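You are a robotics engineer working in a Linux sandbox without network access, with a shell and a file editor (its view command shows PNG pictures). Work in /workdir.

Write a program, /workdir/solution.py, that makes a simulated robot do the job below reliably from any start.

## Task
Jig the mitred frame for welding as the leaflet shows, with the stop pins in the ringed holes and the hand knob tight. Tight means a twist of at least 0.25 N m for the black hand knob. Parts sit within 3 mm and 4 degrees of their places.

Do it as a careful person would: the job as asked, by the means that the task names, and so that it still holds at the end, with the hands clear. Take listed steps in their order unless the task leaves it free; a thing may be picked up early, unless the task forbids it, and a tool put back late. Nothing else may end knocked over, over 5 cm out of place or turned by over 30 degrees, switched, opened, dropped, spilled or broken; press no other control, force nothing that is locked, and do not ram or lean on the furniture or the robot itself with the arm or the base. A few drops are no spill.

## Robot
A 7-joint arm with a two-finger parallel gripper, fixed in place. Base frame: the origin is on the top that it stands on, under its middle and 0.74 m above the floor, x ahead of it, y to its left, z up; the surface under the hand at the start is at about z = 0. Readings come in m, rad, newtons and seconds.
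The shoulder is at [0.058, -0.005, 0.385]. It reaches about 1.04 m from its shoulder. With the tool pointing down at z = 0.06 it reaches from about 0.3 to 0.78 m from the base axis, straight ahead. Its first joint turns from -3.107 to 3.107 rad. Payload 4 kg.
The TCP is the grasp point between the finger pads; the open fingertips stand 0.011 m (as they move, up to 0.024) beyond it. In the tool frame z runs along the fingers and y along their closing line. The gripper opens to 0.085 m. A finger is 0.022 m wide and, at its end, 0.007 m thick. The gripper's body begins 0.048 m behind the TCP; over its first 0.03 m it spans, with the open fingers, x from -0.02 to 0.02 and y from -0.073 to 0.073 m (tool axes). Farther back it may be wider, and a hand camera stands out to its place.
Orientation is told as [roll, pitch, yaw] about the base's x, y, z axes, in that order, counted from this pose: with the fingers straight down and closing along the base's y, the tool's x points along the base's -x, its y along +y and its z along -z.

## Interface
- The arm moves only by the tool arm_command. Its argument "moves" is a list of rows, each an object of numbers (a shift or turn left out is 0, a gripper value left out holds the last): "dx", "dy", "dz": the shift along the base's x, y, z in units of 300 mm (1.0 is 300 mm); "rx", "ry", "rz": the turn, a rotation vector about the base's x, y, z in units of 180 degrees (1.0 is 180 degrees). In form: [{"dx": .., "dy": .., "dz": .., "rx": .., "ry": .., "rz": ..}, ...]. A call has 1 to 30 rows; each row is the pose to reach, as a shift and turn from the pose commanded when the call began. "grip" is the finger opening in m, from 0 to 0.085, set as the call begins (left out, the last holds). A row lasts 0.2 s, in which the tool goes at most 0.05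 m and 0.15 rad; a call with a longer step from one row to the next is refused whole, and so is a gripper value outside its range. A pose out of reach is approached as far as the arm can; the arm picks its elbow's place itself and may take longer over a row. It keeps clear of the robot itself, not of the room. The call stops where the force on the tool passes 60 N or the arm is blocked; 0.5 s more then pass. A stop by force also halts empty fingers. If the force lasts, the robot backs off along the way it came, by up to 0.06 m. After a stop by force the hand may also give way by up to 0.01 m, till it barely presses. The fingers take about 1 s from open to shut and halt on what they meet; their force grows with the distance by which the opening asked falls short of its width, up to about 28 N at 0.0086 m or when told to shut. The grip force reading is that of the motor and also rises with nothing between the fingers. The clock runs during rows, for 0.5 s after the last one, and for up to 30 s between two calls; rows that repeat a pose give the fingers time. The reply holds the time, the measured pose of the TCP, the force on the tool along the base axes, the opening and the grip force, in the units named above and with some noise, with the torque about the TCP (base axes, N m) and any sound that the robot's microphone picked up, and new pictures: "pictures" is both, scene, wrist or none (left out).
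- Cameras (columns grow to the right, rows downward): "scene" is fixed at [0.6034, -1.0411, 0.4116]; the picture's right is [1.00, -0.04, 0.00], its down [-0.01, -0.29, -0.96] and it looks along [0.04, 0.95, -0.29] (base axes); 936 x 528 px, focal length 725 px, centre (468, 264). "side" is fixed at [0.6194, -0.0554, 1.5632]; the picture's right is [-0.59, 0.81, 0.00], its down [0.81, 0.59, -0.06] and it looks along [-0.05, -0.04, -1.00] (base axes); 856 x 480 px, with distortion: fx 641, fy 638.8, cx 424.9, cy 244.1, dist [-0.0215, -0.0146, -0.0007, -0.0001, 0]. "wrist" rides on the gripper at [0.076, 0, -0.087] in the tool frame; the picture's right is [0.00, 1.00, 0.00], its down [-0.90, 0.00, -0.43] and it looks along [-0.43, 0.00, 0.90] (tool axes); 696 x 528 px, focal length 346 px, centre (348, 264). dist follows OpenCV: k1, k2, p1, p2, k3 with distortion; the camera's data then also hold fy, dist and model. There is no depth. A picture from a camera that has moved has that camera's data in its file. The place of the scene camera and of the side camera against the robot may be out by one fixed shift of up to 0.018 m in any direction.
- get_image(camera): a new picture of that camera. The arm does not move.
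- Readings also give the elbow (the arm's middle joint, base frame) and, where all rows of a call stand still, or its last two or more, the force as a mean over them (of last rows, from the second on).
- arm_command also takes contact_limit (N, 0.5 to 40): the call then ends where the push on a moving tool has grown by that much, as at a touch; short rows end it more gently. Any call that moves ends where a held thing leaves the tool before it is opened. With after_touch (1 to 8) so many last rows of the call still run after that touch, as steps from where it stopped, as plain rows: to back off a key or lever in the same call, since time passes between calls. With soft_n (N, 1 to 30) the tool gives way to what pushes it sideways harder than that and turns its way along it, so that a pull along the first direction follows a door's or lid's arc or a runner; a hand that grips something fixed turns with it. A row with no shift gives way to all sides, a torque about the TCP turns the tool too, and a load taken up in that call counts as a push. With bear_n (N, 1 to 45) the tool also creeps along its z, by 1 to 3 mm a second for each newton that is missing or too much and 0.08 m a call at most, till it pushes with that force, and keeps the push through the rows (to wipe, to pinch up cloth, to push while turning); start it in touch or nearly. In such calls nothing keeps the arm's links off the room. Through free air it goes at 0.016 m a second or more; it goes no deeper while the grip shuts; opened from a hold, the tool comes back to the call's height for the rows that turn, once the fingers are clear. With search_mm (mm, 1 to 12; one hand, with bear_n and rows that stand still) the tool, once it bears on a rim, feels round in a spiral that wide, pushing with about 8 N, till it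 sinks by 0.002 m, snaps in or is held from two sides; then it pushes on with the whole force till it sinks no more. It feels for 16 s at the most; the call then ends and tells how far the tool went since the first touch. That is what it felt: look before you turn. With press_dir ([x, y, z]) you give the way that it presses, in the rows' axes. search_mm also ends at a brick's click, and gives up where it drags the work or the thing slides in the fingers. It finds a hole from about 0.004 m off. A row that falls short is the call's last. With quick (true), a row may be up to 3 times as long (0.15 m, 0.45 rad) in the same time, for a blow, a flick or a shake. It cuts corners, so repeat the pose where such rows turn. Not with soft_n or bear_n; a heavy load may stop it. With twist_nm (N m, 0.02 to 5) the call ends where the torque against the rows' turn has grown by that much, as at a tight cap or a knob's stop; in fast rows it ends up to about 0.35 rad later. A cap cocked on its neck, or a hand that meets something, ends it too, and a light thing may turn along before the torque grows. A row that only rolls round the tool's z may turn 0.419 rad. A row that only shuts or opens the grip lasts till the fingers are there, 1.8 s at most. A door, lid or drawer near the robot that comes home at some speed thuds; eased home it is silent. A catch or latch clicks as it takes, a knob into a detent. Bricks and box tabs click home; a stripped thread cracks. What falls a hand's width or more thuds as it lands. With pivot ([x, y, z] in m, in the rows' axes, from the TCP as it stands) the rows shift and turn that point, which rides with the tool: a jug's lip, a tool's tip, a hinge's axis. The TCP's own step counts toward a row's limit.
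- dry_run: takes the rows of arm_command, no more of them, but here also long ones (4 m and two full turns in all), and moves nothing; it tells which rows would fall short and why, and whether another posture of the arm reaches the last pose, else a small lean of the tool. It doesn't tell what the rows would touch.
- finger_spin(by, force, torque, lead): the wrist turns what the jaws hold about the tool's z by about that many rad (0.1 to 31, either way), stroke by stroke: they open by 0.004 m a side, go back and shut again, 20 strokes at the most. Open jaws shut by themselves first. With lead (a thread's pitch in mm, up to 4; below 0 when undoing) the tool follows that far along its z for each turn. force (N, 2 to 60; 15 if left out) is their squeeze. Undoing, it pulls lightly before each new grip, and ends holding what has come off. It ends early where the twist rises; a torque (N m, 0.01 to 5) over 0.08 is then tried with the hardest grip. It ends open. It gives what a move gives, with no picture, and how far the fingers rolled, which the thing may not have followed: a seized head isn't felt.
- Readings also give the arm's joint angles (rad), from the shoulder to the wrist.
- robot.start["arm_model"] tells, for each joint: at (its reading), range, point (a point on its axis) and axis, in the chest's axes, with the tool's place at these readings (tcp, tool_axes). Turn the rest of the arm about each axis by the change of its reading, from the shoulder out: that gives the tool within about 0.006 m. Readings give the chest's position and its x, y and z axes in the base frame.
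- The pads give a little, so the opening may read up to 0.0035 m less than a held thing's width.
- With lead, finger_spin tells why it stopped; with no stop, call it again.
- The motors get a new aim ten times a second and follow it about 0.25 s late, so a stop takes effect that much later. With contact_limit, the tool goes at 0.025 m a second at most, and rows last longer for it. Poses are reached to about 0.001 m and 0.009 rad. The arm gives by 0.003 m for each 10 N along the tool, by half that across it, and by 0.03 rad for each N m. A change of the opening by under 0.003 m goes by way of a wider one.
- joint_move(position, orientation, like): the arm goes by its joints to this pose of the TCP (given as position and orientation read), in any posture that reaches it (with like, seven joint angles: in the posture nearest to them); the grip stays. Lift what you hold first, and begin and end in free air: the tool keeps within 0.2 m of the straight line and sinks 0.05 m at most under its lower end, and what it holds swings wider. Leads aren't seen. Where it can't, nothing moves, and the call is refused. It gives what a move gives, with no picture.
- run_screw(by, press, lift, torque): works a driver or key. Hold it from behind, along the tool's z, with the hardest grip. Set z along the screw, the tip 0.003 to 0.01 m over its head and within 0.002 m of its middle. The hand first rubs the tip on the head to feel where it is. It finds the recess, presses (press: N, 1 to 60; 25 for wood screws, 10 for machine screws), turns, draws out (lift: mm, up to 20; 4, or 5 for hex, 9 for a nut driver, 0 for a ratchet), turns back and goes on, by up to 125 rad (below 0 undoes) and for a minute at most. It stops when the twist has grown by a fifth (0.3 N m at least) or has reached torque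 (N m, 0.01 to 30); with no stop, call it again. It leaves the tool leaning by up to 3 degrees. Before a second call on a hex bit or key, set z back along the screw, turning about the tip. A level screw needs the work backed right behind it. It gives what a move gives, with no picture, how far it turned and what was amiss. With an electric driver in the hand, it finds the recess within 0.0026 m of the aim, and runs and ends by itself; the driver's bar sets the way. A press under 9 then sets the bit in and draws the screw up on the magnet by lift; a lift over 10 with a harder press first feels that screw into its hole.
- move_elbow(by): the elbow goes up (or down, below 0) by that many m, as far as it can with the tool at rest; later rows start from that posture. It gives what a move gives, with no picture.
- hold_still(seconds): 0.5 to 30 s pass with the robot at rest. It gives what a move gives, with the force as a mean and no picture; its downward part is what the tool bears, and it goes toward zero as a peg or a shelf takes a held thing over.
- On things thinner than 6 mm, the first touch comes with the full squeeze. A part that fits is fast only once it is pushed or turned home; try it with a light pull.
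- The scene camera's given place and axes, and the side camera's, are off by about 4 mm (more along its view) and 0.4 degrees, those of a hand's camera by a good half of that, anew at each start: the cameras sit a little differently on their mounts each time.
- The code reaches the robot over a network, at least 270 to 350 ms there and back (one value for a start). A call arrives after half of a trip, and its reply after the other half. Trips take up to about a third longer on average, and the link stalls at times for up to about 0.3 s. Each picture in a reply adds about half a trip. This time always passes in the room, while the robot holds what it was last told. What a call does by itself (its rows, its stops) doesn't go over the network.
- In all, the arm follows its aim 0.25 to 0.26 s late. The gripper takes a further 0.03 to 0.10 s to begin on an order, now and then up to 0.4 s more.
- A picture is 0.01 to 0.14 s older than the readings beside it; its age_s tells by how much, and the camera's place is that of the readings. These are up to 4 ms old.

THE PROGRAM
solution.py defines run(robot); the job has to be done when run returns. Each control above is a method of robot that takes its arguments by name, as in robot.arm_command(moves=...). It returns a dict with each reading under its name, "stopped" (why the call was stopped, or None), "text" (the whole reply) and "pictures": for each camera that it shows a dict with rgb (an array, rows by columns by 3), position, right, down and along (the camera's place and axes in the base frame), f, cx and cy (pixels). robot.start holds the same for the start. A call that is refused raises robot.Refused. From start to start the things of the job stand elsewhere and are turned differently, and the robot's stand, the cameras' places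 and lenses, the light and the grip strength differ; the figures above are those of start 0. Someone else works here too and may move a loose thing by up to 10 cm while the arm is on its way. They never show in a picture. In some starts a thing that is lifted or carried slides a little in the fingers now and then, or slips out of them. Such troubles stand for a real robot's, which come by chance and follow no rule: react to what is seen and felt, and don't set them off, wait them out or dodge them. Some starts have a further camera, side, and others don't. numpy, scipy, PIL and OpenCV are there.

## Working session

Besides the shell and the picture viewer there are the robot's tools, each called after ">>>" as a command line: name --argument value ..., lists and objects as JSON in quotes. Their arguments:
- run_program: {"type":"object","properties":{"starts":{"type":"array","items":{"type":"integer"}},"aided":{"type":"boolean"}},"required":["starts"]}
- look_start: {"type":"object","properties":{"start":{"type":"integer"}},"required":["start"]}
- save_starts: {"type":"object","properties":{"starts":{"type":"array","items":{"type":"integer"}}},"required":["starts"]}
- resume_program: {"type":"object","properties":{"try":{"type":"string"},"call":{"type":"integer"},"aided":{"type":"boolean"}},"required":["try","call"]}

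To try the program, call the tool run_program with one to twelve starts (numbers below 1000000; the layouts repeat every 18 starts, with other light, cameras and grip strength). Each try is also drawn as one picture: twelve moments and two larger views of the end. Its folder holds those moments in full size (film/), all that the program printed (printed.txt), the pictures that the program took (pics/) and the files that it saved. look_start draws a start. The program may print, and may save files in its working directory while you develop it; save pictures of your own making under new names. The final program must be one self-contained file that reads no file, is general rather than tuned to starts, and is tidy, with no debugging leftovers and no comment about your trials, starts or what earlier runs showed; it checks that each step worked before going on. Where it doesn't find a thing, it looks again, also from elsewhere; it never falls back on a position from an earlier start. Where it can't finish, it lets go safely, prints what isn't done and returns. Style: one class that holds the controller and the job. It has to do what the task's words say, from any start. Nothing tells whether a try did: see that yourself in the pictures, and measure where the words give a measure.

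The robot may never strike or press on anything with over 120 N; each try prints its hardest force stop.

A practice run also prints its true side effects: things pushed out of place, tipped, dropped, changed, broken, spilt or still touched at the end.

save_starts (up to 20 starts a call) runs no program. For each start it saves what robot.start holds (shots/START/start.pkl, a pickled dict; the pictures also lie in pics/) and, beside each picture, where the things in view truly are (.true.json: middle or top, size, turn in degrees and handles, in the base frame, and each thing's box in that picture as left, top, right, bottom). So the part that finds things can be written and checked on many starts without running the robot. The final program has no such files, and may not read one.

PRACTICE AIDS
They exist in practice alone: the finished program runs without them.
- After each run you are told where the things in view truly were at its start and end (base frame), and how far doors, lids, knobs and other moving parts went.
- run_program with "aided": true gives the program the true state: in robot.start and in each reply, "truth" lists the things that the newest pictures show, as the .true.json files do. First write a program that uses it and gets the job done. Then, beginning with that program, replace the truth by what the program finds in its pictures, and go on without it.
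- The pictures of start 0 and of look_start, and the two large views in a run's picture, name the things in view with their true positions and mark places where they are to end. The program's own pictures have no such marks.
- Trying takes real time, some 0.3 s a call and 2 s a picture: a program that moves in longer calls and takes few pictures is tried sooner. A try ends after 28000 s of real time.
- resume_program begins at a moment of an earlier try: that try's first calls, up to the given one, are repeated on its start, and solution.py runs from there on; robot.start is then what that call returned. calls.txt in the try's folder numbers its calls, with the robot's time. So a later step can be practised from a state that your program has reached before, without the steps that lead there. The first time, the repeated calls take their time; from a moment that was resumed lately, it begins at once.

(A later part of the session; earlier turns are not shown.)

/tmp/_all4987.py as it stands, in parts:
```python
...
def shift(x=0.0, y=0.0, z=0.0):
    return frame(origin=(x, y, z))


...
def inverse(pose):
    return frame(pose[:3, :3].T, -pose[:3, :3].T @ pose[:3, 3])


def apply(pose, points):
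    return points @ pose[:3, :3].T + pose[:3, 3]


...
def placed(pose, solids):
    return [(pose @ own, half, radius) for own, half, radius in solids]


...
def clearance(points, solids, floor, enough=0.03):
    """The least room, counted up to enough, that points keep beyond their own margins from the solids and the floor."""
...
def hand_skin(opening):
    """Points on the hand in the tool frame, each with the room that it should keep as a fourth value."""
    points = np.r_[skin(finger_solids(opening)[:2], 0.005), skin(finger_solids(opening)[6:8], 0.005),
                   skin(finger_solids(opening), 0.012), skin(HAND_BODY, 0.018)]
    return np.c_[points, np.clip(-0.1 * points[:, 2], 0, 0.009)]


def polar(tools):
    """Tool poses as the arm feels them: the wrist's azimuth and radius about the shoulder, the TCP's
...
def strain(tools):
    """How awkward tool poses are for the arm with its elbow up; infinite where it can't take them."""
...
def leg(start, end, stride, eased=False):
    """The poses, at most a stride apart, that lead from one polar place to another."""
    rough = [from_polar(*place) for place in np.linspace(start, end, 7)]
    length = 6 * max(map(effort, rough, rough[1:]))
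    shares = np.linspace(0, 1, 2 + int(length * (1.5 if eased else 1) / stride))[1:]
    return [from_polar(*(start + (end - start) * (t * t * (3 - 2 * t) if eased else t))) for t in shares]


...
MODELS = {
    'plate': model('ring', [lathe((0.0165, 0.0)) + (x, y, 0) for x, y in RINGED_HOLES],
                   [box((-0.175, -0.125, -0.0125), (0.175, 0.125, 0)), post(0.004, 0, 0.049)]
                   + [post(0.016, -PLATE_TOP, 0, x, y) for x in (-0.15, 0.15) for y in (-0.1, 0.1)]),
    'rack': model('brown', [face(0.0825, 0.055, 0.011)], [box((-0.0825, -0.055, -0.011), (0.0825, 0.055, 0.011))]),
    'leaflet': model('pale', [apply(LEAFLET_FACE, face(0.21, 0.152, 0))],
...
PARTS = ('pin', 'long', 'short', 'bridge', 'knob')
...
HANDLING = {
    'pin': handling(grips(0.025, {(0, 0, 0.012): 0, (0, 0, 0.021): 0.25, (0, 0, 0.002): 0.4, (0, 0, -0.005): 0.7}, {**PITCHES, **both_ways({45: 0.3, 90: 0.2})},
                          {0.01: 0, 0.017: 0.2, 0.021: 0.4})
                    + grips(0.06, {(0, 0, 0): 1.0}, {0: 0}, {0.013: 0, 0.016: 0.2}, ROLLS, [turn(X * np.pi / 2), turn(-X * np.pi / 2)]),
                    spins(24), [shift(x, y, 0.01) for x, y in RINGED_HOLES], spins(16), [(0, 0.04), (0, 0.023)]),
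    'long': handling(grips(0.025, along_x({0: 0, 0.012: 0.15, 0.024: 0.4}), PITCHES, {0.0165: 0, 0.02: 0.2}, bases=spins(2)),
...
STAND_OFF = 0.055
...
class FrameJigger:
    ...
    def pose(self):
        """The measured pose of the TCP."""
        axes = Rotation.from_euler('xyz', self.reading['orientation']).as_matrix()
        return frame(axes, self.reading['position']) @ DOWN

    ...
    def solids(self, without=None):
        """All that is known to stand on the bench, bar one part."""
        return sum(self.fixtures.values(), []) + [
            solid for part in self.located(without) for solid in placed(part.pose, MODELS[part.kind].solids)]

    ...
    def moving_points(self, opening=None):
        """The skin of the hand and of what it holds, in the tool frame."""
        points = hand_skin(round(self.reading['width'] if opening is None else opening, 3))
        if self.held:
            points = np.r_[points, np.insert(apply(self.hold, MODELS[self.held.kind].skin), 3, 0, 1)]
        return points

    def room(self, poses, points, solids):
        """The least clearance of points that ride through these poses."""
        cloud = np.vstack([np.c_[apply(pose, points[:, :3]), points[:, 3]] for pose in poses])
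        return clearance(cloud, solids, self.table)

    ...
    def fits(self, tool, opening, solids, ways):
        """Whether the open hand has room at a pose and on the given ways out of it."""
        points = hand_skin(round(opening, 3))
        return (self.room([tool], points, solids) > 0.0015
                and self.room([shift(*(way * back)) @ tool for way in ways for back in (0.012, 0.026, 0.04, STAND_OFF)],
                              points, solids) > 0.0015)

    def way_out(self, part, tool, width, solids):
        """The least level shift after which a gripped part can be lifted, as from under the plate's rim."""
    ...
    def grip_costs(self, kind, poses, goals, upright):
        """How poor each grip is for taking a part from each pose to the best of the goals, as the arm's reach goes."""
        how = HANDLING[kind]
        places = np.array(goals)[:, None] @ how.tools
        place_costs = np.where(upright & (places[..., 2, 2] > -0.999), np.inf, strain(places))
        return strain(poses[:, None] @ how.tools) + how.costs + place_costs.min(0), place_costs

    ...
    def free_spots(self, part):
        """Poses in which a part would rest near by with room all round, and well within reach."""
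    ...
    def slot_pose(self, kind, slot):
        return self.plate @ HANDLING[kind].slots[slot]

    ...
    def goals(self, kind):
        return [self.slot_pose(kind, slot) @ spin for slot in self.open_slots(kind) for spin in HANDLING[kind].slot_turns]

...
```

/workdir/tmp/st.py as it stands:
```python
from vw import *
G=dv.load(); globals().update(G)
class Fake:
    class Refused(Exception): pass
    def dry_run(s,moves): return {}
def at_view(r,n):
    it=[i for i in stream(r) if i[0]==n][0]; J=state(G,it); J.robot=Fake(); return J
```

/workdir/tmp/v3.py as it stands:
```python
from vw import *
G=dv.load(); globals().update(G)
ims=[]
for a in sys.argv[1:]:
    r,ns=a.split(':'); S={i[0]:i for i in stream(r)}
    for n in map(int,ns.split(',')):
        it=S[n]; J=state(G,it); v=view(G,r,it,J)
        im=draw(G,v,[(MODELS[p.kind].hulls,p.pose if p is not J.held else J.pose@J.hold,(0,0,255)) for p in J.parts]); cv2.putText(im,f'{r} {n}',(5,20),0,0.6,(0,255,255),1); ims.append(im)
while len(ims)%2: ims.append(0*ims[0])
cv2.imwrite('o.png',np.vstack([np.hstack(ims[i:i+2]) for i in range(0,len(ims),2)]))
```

```bash
cd /workdir/tmp; cat > p7.py <<'EOF'
from st import *
J=at_view('014_start18',106); part=[p for p in J.parts if p.kind=='pin' and p.slot is None][0]
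plan=J.plan(part,J.goals('pin')); print(polar(plan.before).round(3).tolist(),polar(J.pose).round(3).tolist(), polar(plan.goal@inverse(plan.start)@plan.tool).round(3).tolist())
pts=np.r_[J.moving_points(),J.moving_points(plan.opening)]; solids=J.solids()
for z in (0,0.02,0.05,0.1,0.15,0.2): print(z,strain(shift(z=z)@plan.before),J.room([shift(z=z)@plan.before],pts,solids))
a,b=polar(J.pose),polar(plan.before); b[2]=a[2]
print([round(float(strain(p)),2) for p in leg(a,b,0.03)])
J=at_view('014_start18',14); J.fixtures['frame'] = [solid for kind in PARTS[:3] for slot in range(MODELS[kind].count) for solid in placed(J.slot_pose(kind, slot), MODELS[kind].solids)]
J=at_view('014_start18',15); J.fixtures['frame'] = [solid for kind in PARTS[:3] for slot in range(MODELS[kind].count) for solid in placed(J.slot_pose(kind, slot), MODELS[kind].solids)]
part=[p for p in J.parts if p.kind=='bridge'][0]
J.parts=[part]; solids=J.solids(part); how=HANDLING['bridge']; starts=part.pose@how.turns; costs,pc=J.grip_costs('bridge',starts,J.free_spots(part),False); out=[]
for st,g in zip(*np.unravel_index(np.argsort(costs,None)[:np.isfinite(costs).sum()],costs.shape)):
    tool,width=starts[st]@how.tools[g],how.widths[g]; op=width+2*how.gaps[g]; P=hand_skin(round(op,3)); P=np.c_[apply(tool,P[:,:3]),P[:,3]]
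    r=[clearance(P,[so],-1) for so in solids]; i=np.argmin(r)
    out.append((round(min(r[i],clearance(P,[],0))*1000,1),round(op*1000),how.tools[g][:3,3]*1000,round(np.degrees(np.arccos(-tool[2,2]))),solids[i][0][:3,3]*1000,J.fits(tool,op,solids,[-tool[:3,2]]),st,g))
for o in sorted(out,key=lambda o:-o[0])[:16:2]:
    t=starts[o[-2]]@how.tools[o[-1]]; print('   ',o, J.way_out(part,t,0.03,solids),strain(t@shift(z=-STAND_OFF)),J.room([t],hand_skin(0.03),solids))
EOF
time python3 p7.py | sed 's/np.float64//g; s/array//g;s/np.int64//g'
```

```text
[1.262, 0.232, 0.066, 0.684, -0.182, -0.203] [0.938, 0.608, 0.114, -0.269, 0.192, 0.966] [0.196, 0.48, 0.078, -0.693, -0.139, 0.198]
0 1.1764555897888547 0.03
0.02 inf 0.03
0.05 inf 0.03
0.1 inf 0.03
0.15 inf 0.03
0.2 1.202706482948047 0.03
[0.29, 0.23, 0.18, 0.13, 0.09, 0.08, 0.11, 0.16, 0.21, 0.26, 0.32, 0.37, 0.43, 0.48, 0.55, 0.67, 1.03, inf]
    ((5.1), 48, ([-26.4,  -4.1,  19.4]), 14, ([152.7, 195.3,   2.5]), np.True_, (0), (1404)) [0. 0. 0.] 0.381114521513028 0.002343765709850614
    ((4.7), 48, ([33.4,  1.8, 17.6]), 29, ([152.7, 195.3,   2.5]), np.True_, (1), (1221)) [0. 0. 0.] 0.793709045817397 0.0009096253420222376
    ((4.2), 48, ([28.8,  4. , 19. ]), 18, ([152.7, 195.3,   2.5]), np.True_, (1), (1107)) [0. 0. 0.] 0.47129960104408347 0.0012857671985603602
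    ((4.2), 48, ([23.5,  1.7, 16.3]), 35, ([152.7, 195.3,   2.5]), np.True_, (1), (621)) [0. 0. 0.] 0.681165347124192 -1.10005155171569e-05
    ((4.2), 48, ([-35.5,  -1.7,  16.3]), 35, ([152.7, 195.3,   2.5]), np.True_, (0), (1638)) [0. 0. 0.] 0.9348600317488626 -1.1000515517163405e-05
    ((4.0), 48, ([-32.2,  -1.6,  15.4]), 29, ([152.7, 195.3,   2.5]), np.True_, (0), (1563)) [0. 0. 0.] 1.0153763768986868 -0.0012856514418800435
    ((3.8), 48, ([-22. ,  -1.5,  14.3]), 35, ([152.7, 195.3,   2.5]), np.True_, (0), (963)) [0. 0. 0.] 0.9490821689072291 -0.0017694613776985772
    ((3.5), 48, ([-26.1,  -3.6,  17. ]), 14, ([152.7, 195.3,   2.5]), np.True_, (0), (1389)) [0. 0. 0.] 0.383960415141186 7.547703260674804e-05
real	0m18.627s
user	0m18.729s
sys	0m0.068s
```

```bash
cd /workdir/tmp; python3 v3.py 014_start18:16,18,19,20,41,42; sed -n 56,68p ../runs/014_start18/calls.txt; grep -n "c6[0-9] \|c5[6-9] " ../runs/014_start18/dev.txt | cut -c1-220
```

```text
56 145.5 s arm_command
57 154.3 s dry_run
58 158.4 s arm_command
59 159.6 s arm_command
60 160.8 s arm_command
61 162.0 s arm_command
62 163.2 s arm_command
63 164.4 s arm_command
64 166.8 s arm_command
65 171.2 s arm_command
66 172.6 s arm_command
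67 174.3 s move_elbow
68 174.8 s dry_run
16:[ 145.5 c56 v18] inspect bridge (152.4,195.2,16.5) moved(0.1,0.0,-0.0) q0.99 err(0.5,0.2,-0.5) tilt 0/0 dyaw -0.4 known 12
17:[ 145.5 c56 v18]  plan bridge None err(0.5,0.2,-0.5) tilt 0/0 dyaw -0.4
18:      c64 arm_command {'contact_limit': 5} stopped in row 3: the force on the tool changed by as much as was asked; the commanded pos F [-0.6, 0.2, 1.5] w 0.0
19:[ 172.6 c66 v18]  dragged bridge (-60.5,104.1,0.0)
20:      c67 move_elbow {'by': 0.2} ['row 1'] F [-0.8, 1.3, 0.2] w 0.0
```

View /workdir/tmp/o.png

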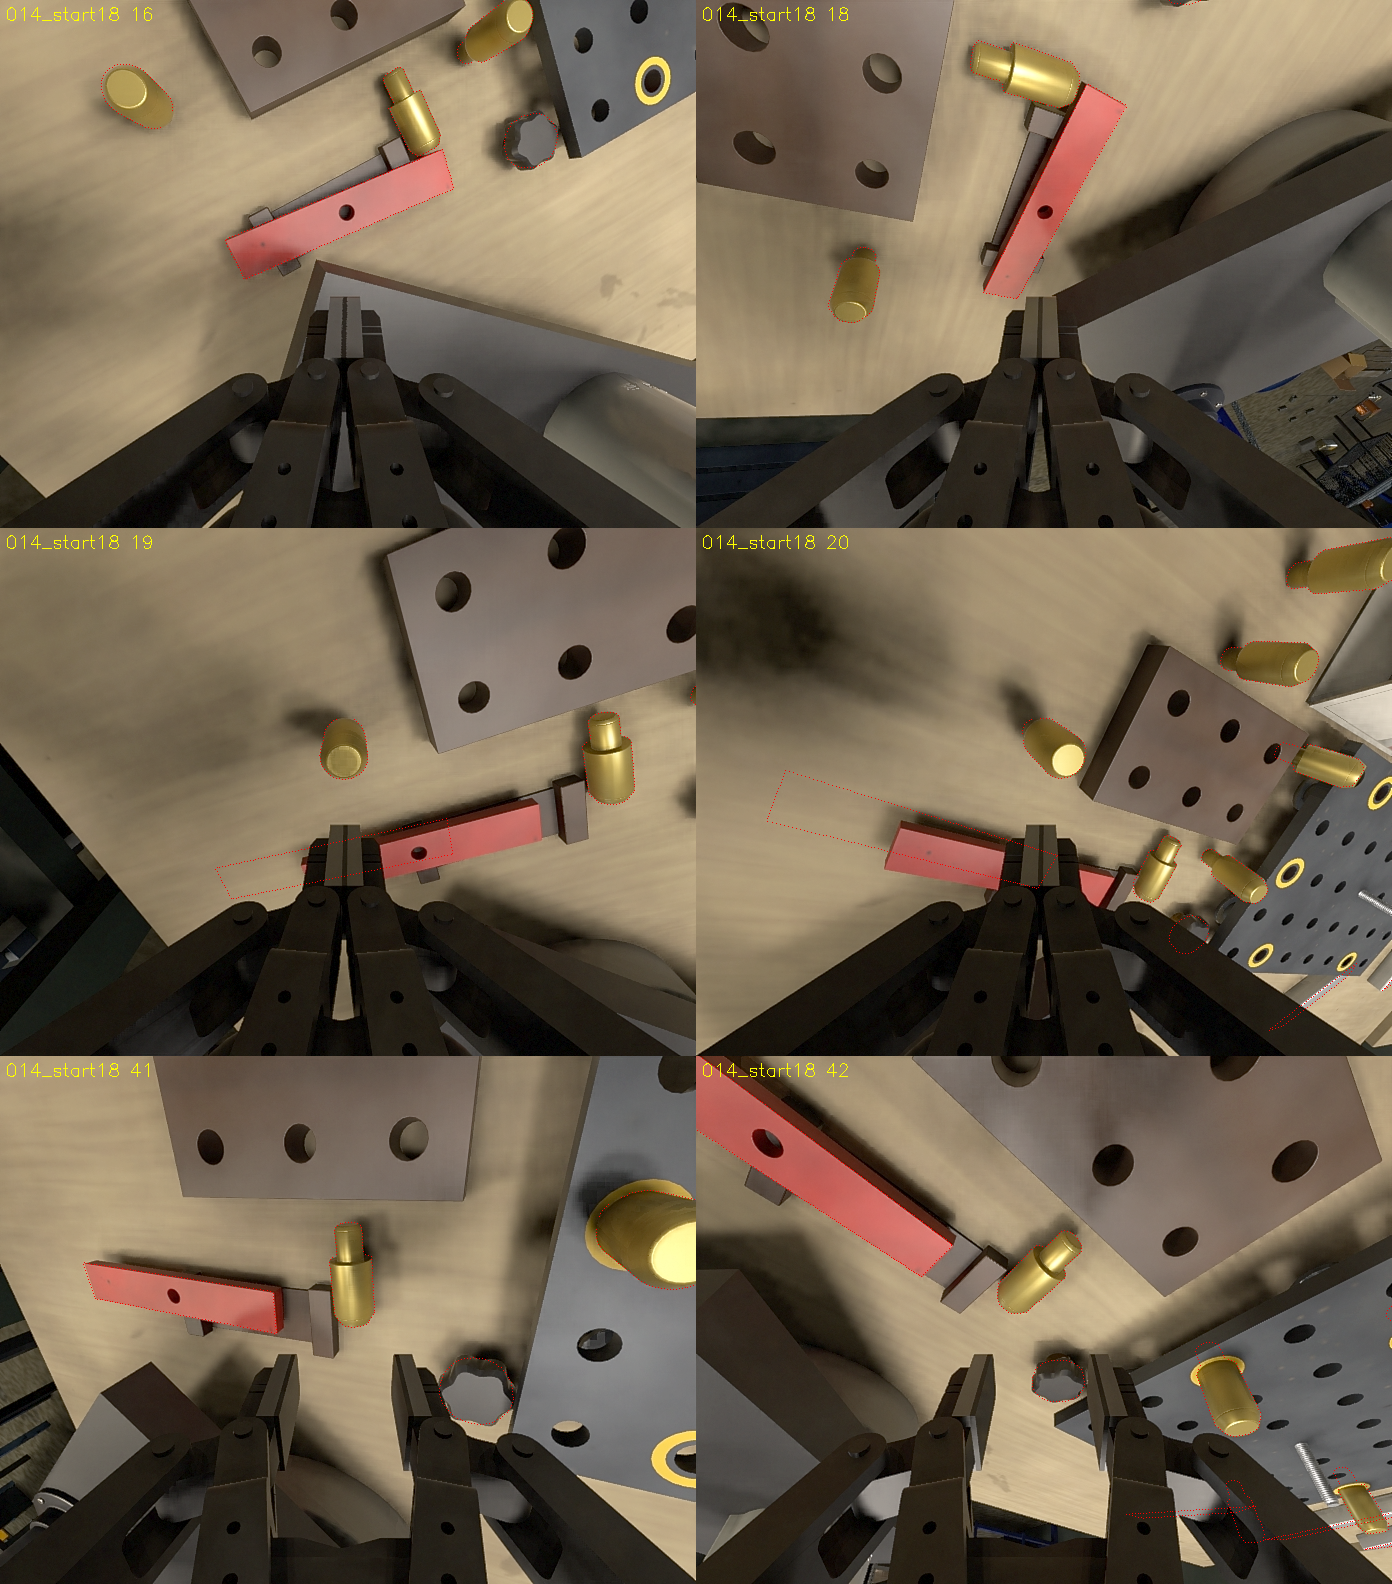

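```bash
cd /workdir && wc -l src/*.py && cat src/a_geometry.py
```

```text
  355 src/a_geometry.py
  235 src/b_vision.py
   32 src/c_class.py
  193 src/d_see.py
  137 src/e_move.py
  122 src/f_look.py
  396 src/g_job.py
 1470 total
"""Jig a mitred frame for welding: six stop pins, four tubes, the clamp bridge and the hand knob.

Everything is found with the wrist camera by fitting the outlines of the known parts. Poses are
4 x 4 matrices in the base frame, lengths are in metres. A solid is (pose, half sizes, corner radius).
"""
from contextlib import suppress
from functools import lru_cache
from itertools import islice, product
from types import SimpleNamespace

import cv2
import numpy as np
from scipy.ndimage import binary_fill_holes, map_coordinates
from scipy.spatial.transform import Rotation

X, Y, Z = np.eye(3)


# ---------------------------------------------------------------- geometry

def frame(axes=np.eye(3), origin=(0, 0, 0)):
    pose = np.eye(4)
    pose[:3, :3], pose[:3, 3] = axes, origin
    return pose


def shift(x=0.0, y=0.0, z=0.0):
    return frame(origin=(x, y, z))


def turn(vector):
    return frame(cv2.Rodrigues(np.asarray(vector, float))[0])


def inverse(pose):
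    return frame(pose[:3, :3].T, -pose[:3, :3].T @ pose[:3, 3])


def apply(pose, points):
    return points @ pose[:3, :3].T + pose[:3, 3]


def unit(vector):
    return vector / (np.linalg.norm(vector, axis=-1, keepdims=True) + 1e-12)


def difference(start, end):
    """The shift and the rotation vector, in base axes, that take one pose to the other."""
    return np.r_[end[:3, 3] - start[:3, 3], Rotation.from_matrix(end[:3, :3] @ start[:3, :3].T).as_rotvec()]


def moved(pose, step):
    """The pose after a shift and a turn about its own origin, both in base axes."""
    return frame(turn(step[3:])[:3, :3] @ pose[:3, :3], pose[:3, 3] + step[:3])


def tilt_between(a, b):
    """The shortest rotation vector that takes direction a to direction b."""
    axis = np.cross(a, b)
    return unit(axis) * np.arctan2(np.linalg.norm(axis), a @ b)


def heading(vector):
    return np.arctan2(vector[1], vector[0])


def box(low, high, round_=False):
    half = np.abs(np.subtract(high, low)) / 2
    return shift(*np.add(low, high) / 2), half, half[0] if round_ else 0.0


def post(radius, low, high, x=0.0, y=0.0):
    return box((x - radius, y - radius, low), (x + radius, y + radius, high), True)


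def placed(pose, solids):
    return [(pose @ own, half, radius) for own, half, radius in solids]


def skin(solids, spacing):
    """Points all over the surfaces of the solids."""
    points = []
    for pose, half, radius in solids:
        ticks = [np.linspace(-h, h, int(np.ceil(2 * h / spacing)) + 1) for h in half]
        grid = np.stack(np.meshgrid(*ticks), -1).reshape(-1, 3)
        grid = grid[np.isclose(np.abs(grid), half).any(1)]
        if radius:
            grid[:, :2] *= radius / np.maximum(np.hypot(grid[:, :1], grid[:, 1:2]), radius)
        points.append(apply(pose, grid))
    return np.vstack(points)


def distance(points, solids):
    """The signed distance from each point to the nearest of the solids."""
    nearest = np.full(points.shape[:-1], np.inf)
    for pose, half, radius in solids:
        x, y, z = np.moveaxis(np.abs((points - pose[:3, 3]) @ pose[:3, :3]) - half + (radius, radius, 0), -1, 0)
        side = np.hypot(np.maximum(x, 0), np.maximum(y, 0)) + np.minimum(np.maximum(x, y), 0) - radius
        gap = np.hypot(np.maximum(side, 0), np.maximum(z, 0)) + np.minimum(np.maximum(side, z), 0)
        nearest = np.minimum(nearest, gap)
    return nearest


def clearance(points, solids, floor, enough=0.03):
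    """The least room, counted up to enough, that points keep beyond their own margins from the solids and the floor."""
    points, margins = points[:, :3], points[:, 3]
    least = min(enough, np.min(points[:, 2] - floor - margins))
    low, high = points.min(0), points.max(0)
    for solid in solids:
        centre, extent = solid[0][:3, 3], np.abs(solid[0][:3, :3]) @ solid[1] + max(least, 0) + margins.max()
        if (centre + extent > low).all() and (centre - extent < high).all():
            near = np.flatnonzero(points[:, 2] < centre[2] + extent[2])
            near = near[(np.abs(points[near, :2] - centre[:2]) < extent[:2]).all(1)]
            least = np.min(distance(points[near], [solid]) - margins[near], initial=least)
    return least


def blocked(eye, points, solids):
    """Which points are hidden from the eye by one of the solids."""
    hidden = np.zeros(len(points), bool)
    for pose, half, _ in solids:
        start = apply(inverse(pose), eye)
        ray = apply(inverse(pose), points) - start + 1e-12
        a, b = (-half - start) / ray, (half - start) / ray
        enter, leave = np.minimum(a, b).max(1), np.maximum(a, b).min(1)
        hidden |= (enter < leave) & (enter < 0.995) & (leave > 0)
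    return hidden


def lathe(*profile):
    """The corner points of a convex body of revolution, from (radius, height) pairs."""
    angles = np.linspace(0, 2 * np.pi, 32, endpoint=False)
    return np.array([(r * np.cos(a), r * np.sin(a), z) for r, z in profile for a in angles])


def face(x, y, z):
    """The corners of a level rectangle at height z."""
    return np.array(list(product((-x, x), (-y, y), [z])))


def mitred(length):
    """The top face of a tube, whose long side faces +y. Its other faces mirror the table and show poorly."""
    return np.array([(end * (length / 2 - 0.0125 + y), y, 0.0123) for y in (-0.0113, 0.0113) for end in (-1, 1)])


# ---------------------------------------------------------------- the robot and the parts

SHOULDER = np.array([0.06, 0.0, 0.385])
UPPER_ARM, FOREARM, WRIST_TO_TCP = 0.4212, 0.3144, 0.3095
DOWN = np.diag([-1.0, 1.0, -1.0, 1.0])
OUTWARD = DOWN @ turn(Z * np.pi)
STAND = [box((-0.095, -0.127, 0.065), (0.118, 0.218, 0.101)), post(0.12, 0.0, 0.065),
         post(0.05, 0.1, 0.44, x=0.06), post(0.045, 0.1, 0.115, -0.055, 0.173), post(0.027, 0.1, 1.0, -0.055, 0.173)]


def fingertip(opening):
    """How far the fingertips stand beyond the TCP."""
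    return float(np.interp(opening, (0.025, 0.05, 0.07, 0.085), (0.024, 0.0212, 0.0165, 0.011)))


def finger_solids(opening):
    """The pads and the links that carry them, in the tool frame."""
    tip, face = fingertip(opening), opening / 2
    inner, outer = np.array([face + 0.0073, tip - 0.0435]), np.array([face + 0.0253, tip - 0.051])
    knee = np.array([0.0553, -0.0636]) + np.array([0.0087, -0.0239]) * opening / 0.085
    solids = [box((-0.011, face, tip - 0.005), (0.011, face + 0.007, tip)),
              box((-0.011, face, tip - 0.038), (0.011, face + 0.0135, tip - 0.005))]
    for start, end, wide in ((inner, outer, 0.0135), (inner, (0.0127, -0.077), 0.0195),
                             (outer, knee, 0.0135), (knee, (0.0306, -0.0836), 0.0135)):
        link = shift(0, *start) @ turn(X * heading(end - start))
        solids += placed(link, [box((-wide, -0.006, -0.007), (wide, np.hypot(*(end - start)) + 0.006, 0.007))])
    return solids + placed(turn(Z * np.pi), solids) + [box((-0.02, -0.037, -0.078), (0.02, 0.037, -0.048))]


HAND_BODY = [box((-0.038, -0.045, -0.1), (0.038, 0.045, -0.078)), post(0.046, -0.33, -0.1),
             box((-0.056, -0.019, -0.119), (-0.033, 0.019, -0.079)), box((0.035, -0.022, -0.118), (0.1, 0.022, -0.08)),
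             box((0.035, -0.046, -0.162), (0.077, 0.046, -0.14))]



@lru_cache(maxsize=32)
def hand_skin(opening):
    """Points on the hand in the tool frame, each with the room that it should keep as a fourth value."""
    points = np.r_[skin(finger_solids(opening)[:2], 0.005), skin(finger_solids(opening)[6:8], 0.005),
                   skin(finger_solids(opening), 0.012), skin(HAND_BODY, 0.018)]
    return np.c_[points, np.clip(-0.1 * points[:, 2], 0, 0.009)]


def polar(tools):
    """Tool poses as the arm feels them: the wrist's azimuth and radius about the shoulder, the TCP's
    height, the sines of the tool's lean outward and sideways, and its roll from camera outward."""
    along, facing = tools[..., :3, 2], tools[..., :3, 0]
    wrist = tools[..., :3, 3] - WRIST_TO_TCP * along - SHOULDER
    facing = facing + (along - Z) * facing[..., 2:] / (1.000001 - along[..., 2:])
    wrist, lean, facing = (v[..., 0] + 1j * v[..., 1] for v in (wrist, along, facing))
    lean = np.where(along[..., 2] < 0, lean * np.abs(wrist) / wrist, 1)
    return np.stack([np.angle(wrist), np.abs(wrist), tools[..., 2, 3], lean.real, lean.imag, np.angle(facing / wrist)], -1)


def from_polar(azimuth, radius, height, out, side, roll):
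    lean = tilt_between(-Z, np.array([out, side, -np.sqrt(1 - out ** 2 - side ** 2)]))
    return (shift(*SHOULDER[:2]) @ turn(Z * azimuth) @ shift(radius + WRIST_TO_TCP * out, WRIST_TO_TCP * side, height)
            @ turn(lean) @ turn(Z * roll) @ OUTWARD)


def strain(tools):
    """How awkward tool poses are for the arm with its elbow up; infinite where it can't take them."""
    _, radius, height, out, side, roll = np.moveaxis(polar(tools), -1, 0)
    lean = np.minimum(np.hypot(out, side), 1)
    down = np.sqrt(1 - lean ** 2)
    rise = height + WRIST_TO_TCP * down - SHOULDER[2]
    reach = np.hypot(radius, rise)
    slope = np.arctan2(rise, radius) - np.arccos(
        np.clip((FOREARM ** 2 + reach ** 2 - UPPER_ARM ** 2) / (2 * FOREARM * reach), -1, 1))
    straight = out * np.cos(slope) - down * np.sin(slope)
    spare = np.minimum(np.minimum(0.727 - reach, reach - 0.252), radius - 0.2)
    able = (spare > 0) & (np.abs(roll) < 2.85) & (lean < 0.8) & (straight > -0.3)
    return np.where(able, lean + 0.015 * roll ** 4 + 0.5 * np.exp(-np.abs(spare) / 0.012), np.inf)


def effort(start, end):
    """The length of a move; a turn of 3 rad takes as long as a shift of 1 m."""
    step = difference(start, end)
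    return max(np.linalg.norm(step[:3]), np.linalg.norm(step[3:]) / 3)


def leg(start, end, stride, eased=False):
    """The poses, at most a stride apart, that lead from one polar place to another."""
    rough = [from_polar(*place) for place in np.linspace(start, end, 7)]
    length = 6 * max(map(effort, rough, rough[1:]))
    shares = np.linspace(0, 1, 2 + int(length * (1.5 if eased else 1) / stride))[1:]
    return [from_polar(*(start + (end - start) * (t * t * (3 - 2 * t) if eased else t))) for t in shares]


PLATE_TOP = 0.042
RINGED_HOLES = np.array([(-0.1, 0.1), (0.1, 0.1), (0.15, 0.0), (-0.15, 0.0), (-0.1, -0.1), (0.1, -0.1)])
LEAFLET_FACE = shift(0, -0.021, 0.1325) @ turn(X * np.radians(60))


def model(colour, hulls, solids, count=1, floors=(0.0, PLATE_TOP)):
    """A kind of thing: its colour, the convex pieces of its outline, its solids and the heights it may stand at."""
    core = np.linspace(hulls[0].mean(0), hulls[0], 10)[1:-1].reshape(-1, 3)
    return SimpleNamespace(colour=colour, hulls=hulls, solids=solids, skin=skin(solids, 0.006), core=core,
                           count=count, floors=floors)


MODELS = {
    'plate': model('ring', [lathe((0.0165, 0.0)) + (x, y, 0) for x, y in RINGED_HOLES],
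                   [box((-0.175, -0.125, -0.0125), (0.175, 0.125, 0)), post(0.004, 0, 0.049)]
                   + [post(0.016, -PLATE_TOP, 0, x, y) for x in (-0.15, 0.15) for y in (-0.1, 0.1)]),
    'rack': model('brown', [face(0.0825, 0.055, 0.011)], [box((-0.0825, -0.055, -0.011), (0.0825, 0.055, 0.011))]),
    'leaflet': model('pale', [apply(LEAFLET_FACE, face(0.21, 0.152, 0))],
                     placed(LEAFLET_FACE, [box((-0.212, -0.155, -0.12), (0.212, 0.155, 0.002))])),
    'pin': model('brass', [lathe((0.0125, -0.01), (0.0125, 0.024), (0.009, 0.03)),
                           lathe((0.0058, -0.03), (0.0077, -0.0283), (0.0077, -0.01))],
                 [post(0.0125, -0.01, 0.03), post(0.0078, -0.03, -0.01)], 6, (0.0, 0.004, 0.022, PLATE_TOP)),
    'long': model('steel', [mitred(0.273)], [box((-0.124, -0.0125, -0.0125), (0.124, 0.0125, 0.0125)),
                                            box((-0.135, 0.004, -0.0125), (0.135, 0.0125, 0.0125))], 2),
    'short': model('steel', [mitred(0.173)], [box((-0.074, -0.0125, -0.0125), (0.074, 0.0125, 0.0125)),
                                             box((-0.085, 0.004, -0.0125), (0.085, 0.0125, 0.0125))], 2),
    'bridge': model('red', [face(0.084, 0.015, 0.005)], [box((-0.084, -0.015, -0.005), (0.084, 0.015, 0.005))],
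                    floors=(0.0, 0.012, PLATE_TOP, PLATE_TOP + 0.025)),
    'knob': model('black', [lathe((0.019, 0.001), (0.0198, 0.004), (0.0198, 0.011), (0.018, 0.014))],
                  [post(0.0215, 0, 0.014), post(0.01, -0.014, 0)]),
}

CRADLE = [box((-0.058, -0.019, -0.017), (0.058, 0.019, -0.011))] + [
    box((x - 0.009, -0.024, -0.017), (x + 0.009, 0.024, -0.005)) for x in (-0.05, 0.05)]

# The ways in which a thing rests: its footprint, two heights that it fills, and its possible poses there.
EITHER_WAY = [shift(z=0.0125), shift(z=0.0125) @ turn(Z * np.pi)]
RESTS = {
    'rack': [((0.165, 0.11), (0.022,), [shift(z=0.011)])],
    'pin': [((0.025, 0.025), (0.03, 0.05), [shift(z=0.03)]),
            ((0.025, 0.025), (0.008, 0.03), [shift(z=0.01), shift(z=0.03) @ turn(X * np.pi)]),
            ((0.055, 0.022), (0.009, 0.016), [pose @ turn(Y * np.pi / 2) for pose in EITHER_WAY])],
    'long': [((0.25, 0.025), (0.0245,), EITHER_WAY)],
    'short': [((0.15, 0.025), (0.0245,), EITHER_WAY)],
    'bridge': [((0.168, 0.03), (0.0215,), [shift(z=0.017)]), ((0.168, 0.03), (0.0095,), [shift(z=0.005)])],
    'knob': [((0.04, 0.04), (0.026,), [shift(z=0.014)])],
}
PARTS = ('pin', 'long', 'short', 'bridge', 'knob')
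TUBES = ('long', 'short')
SEEN_IN_HAND = ('pin', 'bridge')
LEVEL = (0.02, 0.02, 1e-5, 1e-4, 1e-4, 0.2)
FREE = (0.02, 0.02, 0.004, 0.15, 0.15, 0.2)
IN_HAND = (0.003, 0.0002, 0.002, 0.002, 0.08, 0.002)


def levelled(kind, pose):
    """The pose turned to the nearest way of resting on a level top."""
    up = pose[2, :3]
    nearest = max([Z, -Z] + ([unit(up * (1, 1, 0))] if kind == 'pin' else []), key=lambda axis: axis @ up)
    return moved(pose, np.r_[0, 0, 0, tilt_between(pose[:3, :3] @ nearest, Z)])



def grips(width, points, pitches, depths, rolls={0: 0}, bases=(np.eye(4),)):
    """Ways to hold a part: (tool pose in the part's frame, width held, the open fingers' gap to it, how poor it is).

    The choices come as {value: cost}; depth is how far the held point lies beyond the TCP.
    """
    return [(shift(*point) @ base @ turn(X * np.radians(roll)) @ turn(Y * np.radians(pitch)) @ OUTWARD @ shift(z=-depth),
             width, gap, points[point] + pitches[pitch] + depths[depth] + rolls[roll] + GAPS[gap])
            for point, base, pitch, depth, roll, gap in product(points, bases, pitches, depths, rolls, GAPS)]


def both_ways(costs):
    return {sign * value: cost for value, cost in costs.items() for sign in (1, -1)}


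def along_x(costs):
    return {(x, 0, 0): cost for x, cost in both_ways(costs).items()}


def spins(count):
    return [turn(Z * angle) for angle in np.linspace(0, 2 * np.pi, count, endpoint=False)]


def handling(ways, turns, slots, slot_turns, way_in, leeway=(0.003, 0.003, 0.003), play=0.003):
    """How a kind of part is gripped and fitted.

    turns are those that leave it looking the same. way_in lists the (outward, up) offsets from its
    slot by which it is brought in; from the last of them it goes straight down. leeway is how far it
    may sit from its slot, and play how far the fingers' opening may be from the width held.
    """
    tools, widths, gaps, costs = map(np.array, zip(*ways))
    return SimpleNamespace(tools=tools, widths=widths, gaps=gaps, costs=costs, turns=np.array(turns), slots=slots,
                           slot_turns=slot_turns, way_in=way_in, leeway=leeway, play=play)


GAPS = {0.009: 0, 0.006: 0.15, 0.0035: 0.6}
PITCHES = both_ways({0: 0, 7: 0.02, 14: 0.04, 21: 0.06, 28: 0.1, 35: 0.2})
ROLLS = both_ways({0: 0, 6: 0.35, 12: 0.8})
HANDLING = {
    'pin': handling(grips(0.025, {(0, 0, 0.012): 0, (0, 0, 0.021): 0.25, (0, 0, 0.002): 0.4, (0, 0, -0.005): 0.7}, {**PITCHES, **both_ways({45: 0.3, 90: 0.2})},
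                          {0.01: 0, 0.017: 0.2, 0.021: 0.4})
                    + grips(0.06, {(0, 0, 0): 1.0}, {0: 0}, {0.013: 0, 0.016: 0.2}, ROLLS, [turn(X * np.pi / 2), turn(-X * np.pi / 2)]),
                    spins(24), [shift(x, y, 0.01) for x, y in RINGED_HOLES], spins(16), [(0, 0.04), (0, 0.023)]),
    'long': handling(grips(0.025, along_x({0: 0, 0.012: 0.15, 0.024: 0.4}), PITCHES, {0.0165: 0, 0.02: 0.2}, bases=spins(2)),
                     spins(1), [spin @ shift(0, 0.075, 0.0125) for spin in spins(2)], spins(1),
                     [(-0.003, 0.054), (-0.002, 0.005), (0, 0.003)], (0.0011, 0.0012, 0.003)),
    'short': handling(grips(0.025, along_x({0.03: 0, 0.038: 0.3}), PITCHES, {0.0165: 0, 0.02: 0.2}, bases=spins(2)),
                      spins(1), [spin @ shift(0, 0.1247, 0.0125) for spin in spins(4)[1::2]], spins(1),
                      [(0, 0.054), (0, 0.044)], (0.0014, 0.0014, 0.003)),
    'bridge': handling(grips(0.03, along_x({0: 0.1, 0.012: 0, 0.024: 0.05, 0.032: 0.3}), PITCHES, {0.0175: 0, 0.02: 0.2}, ROLLS),
                       spins(2), [spins(4)[1] @ shift(z=0.03)], spins(2), [(0, 0.04), (0, 0.027)]),
    'knob': handling(grips(0.041, {(0, 0, 0.007): 0}, PITCHES, {0.014: 0, 0.019: 0.2}, ROLLS),
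                     spins(24), [spins(4)[1] @ shift(z=0.058)], spins(2), [(0, 0.022), (0, 0.008)], play=0.006),
}
KNOB_HOME = 0.049
STAND_OFF = 0.055
RELEASE = 0.012
SET_DOWN = [(0, 0.03), (0, 0.006)]
TRIES, STEPS = 7, 50
```

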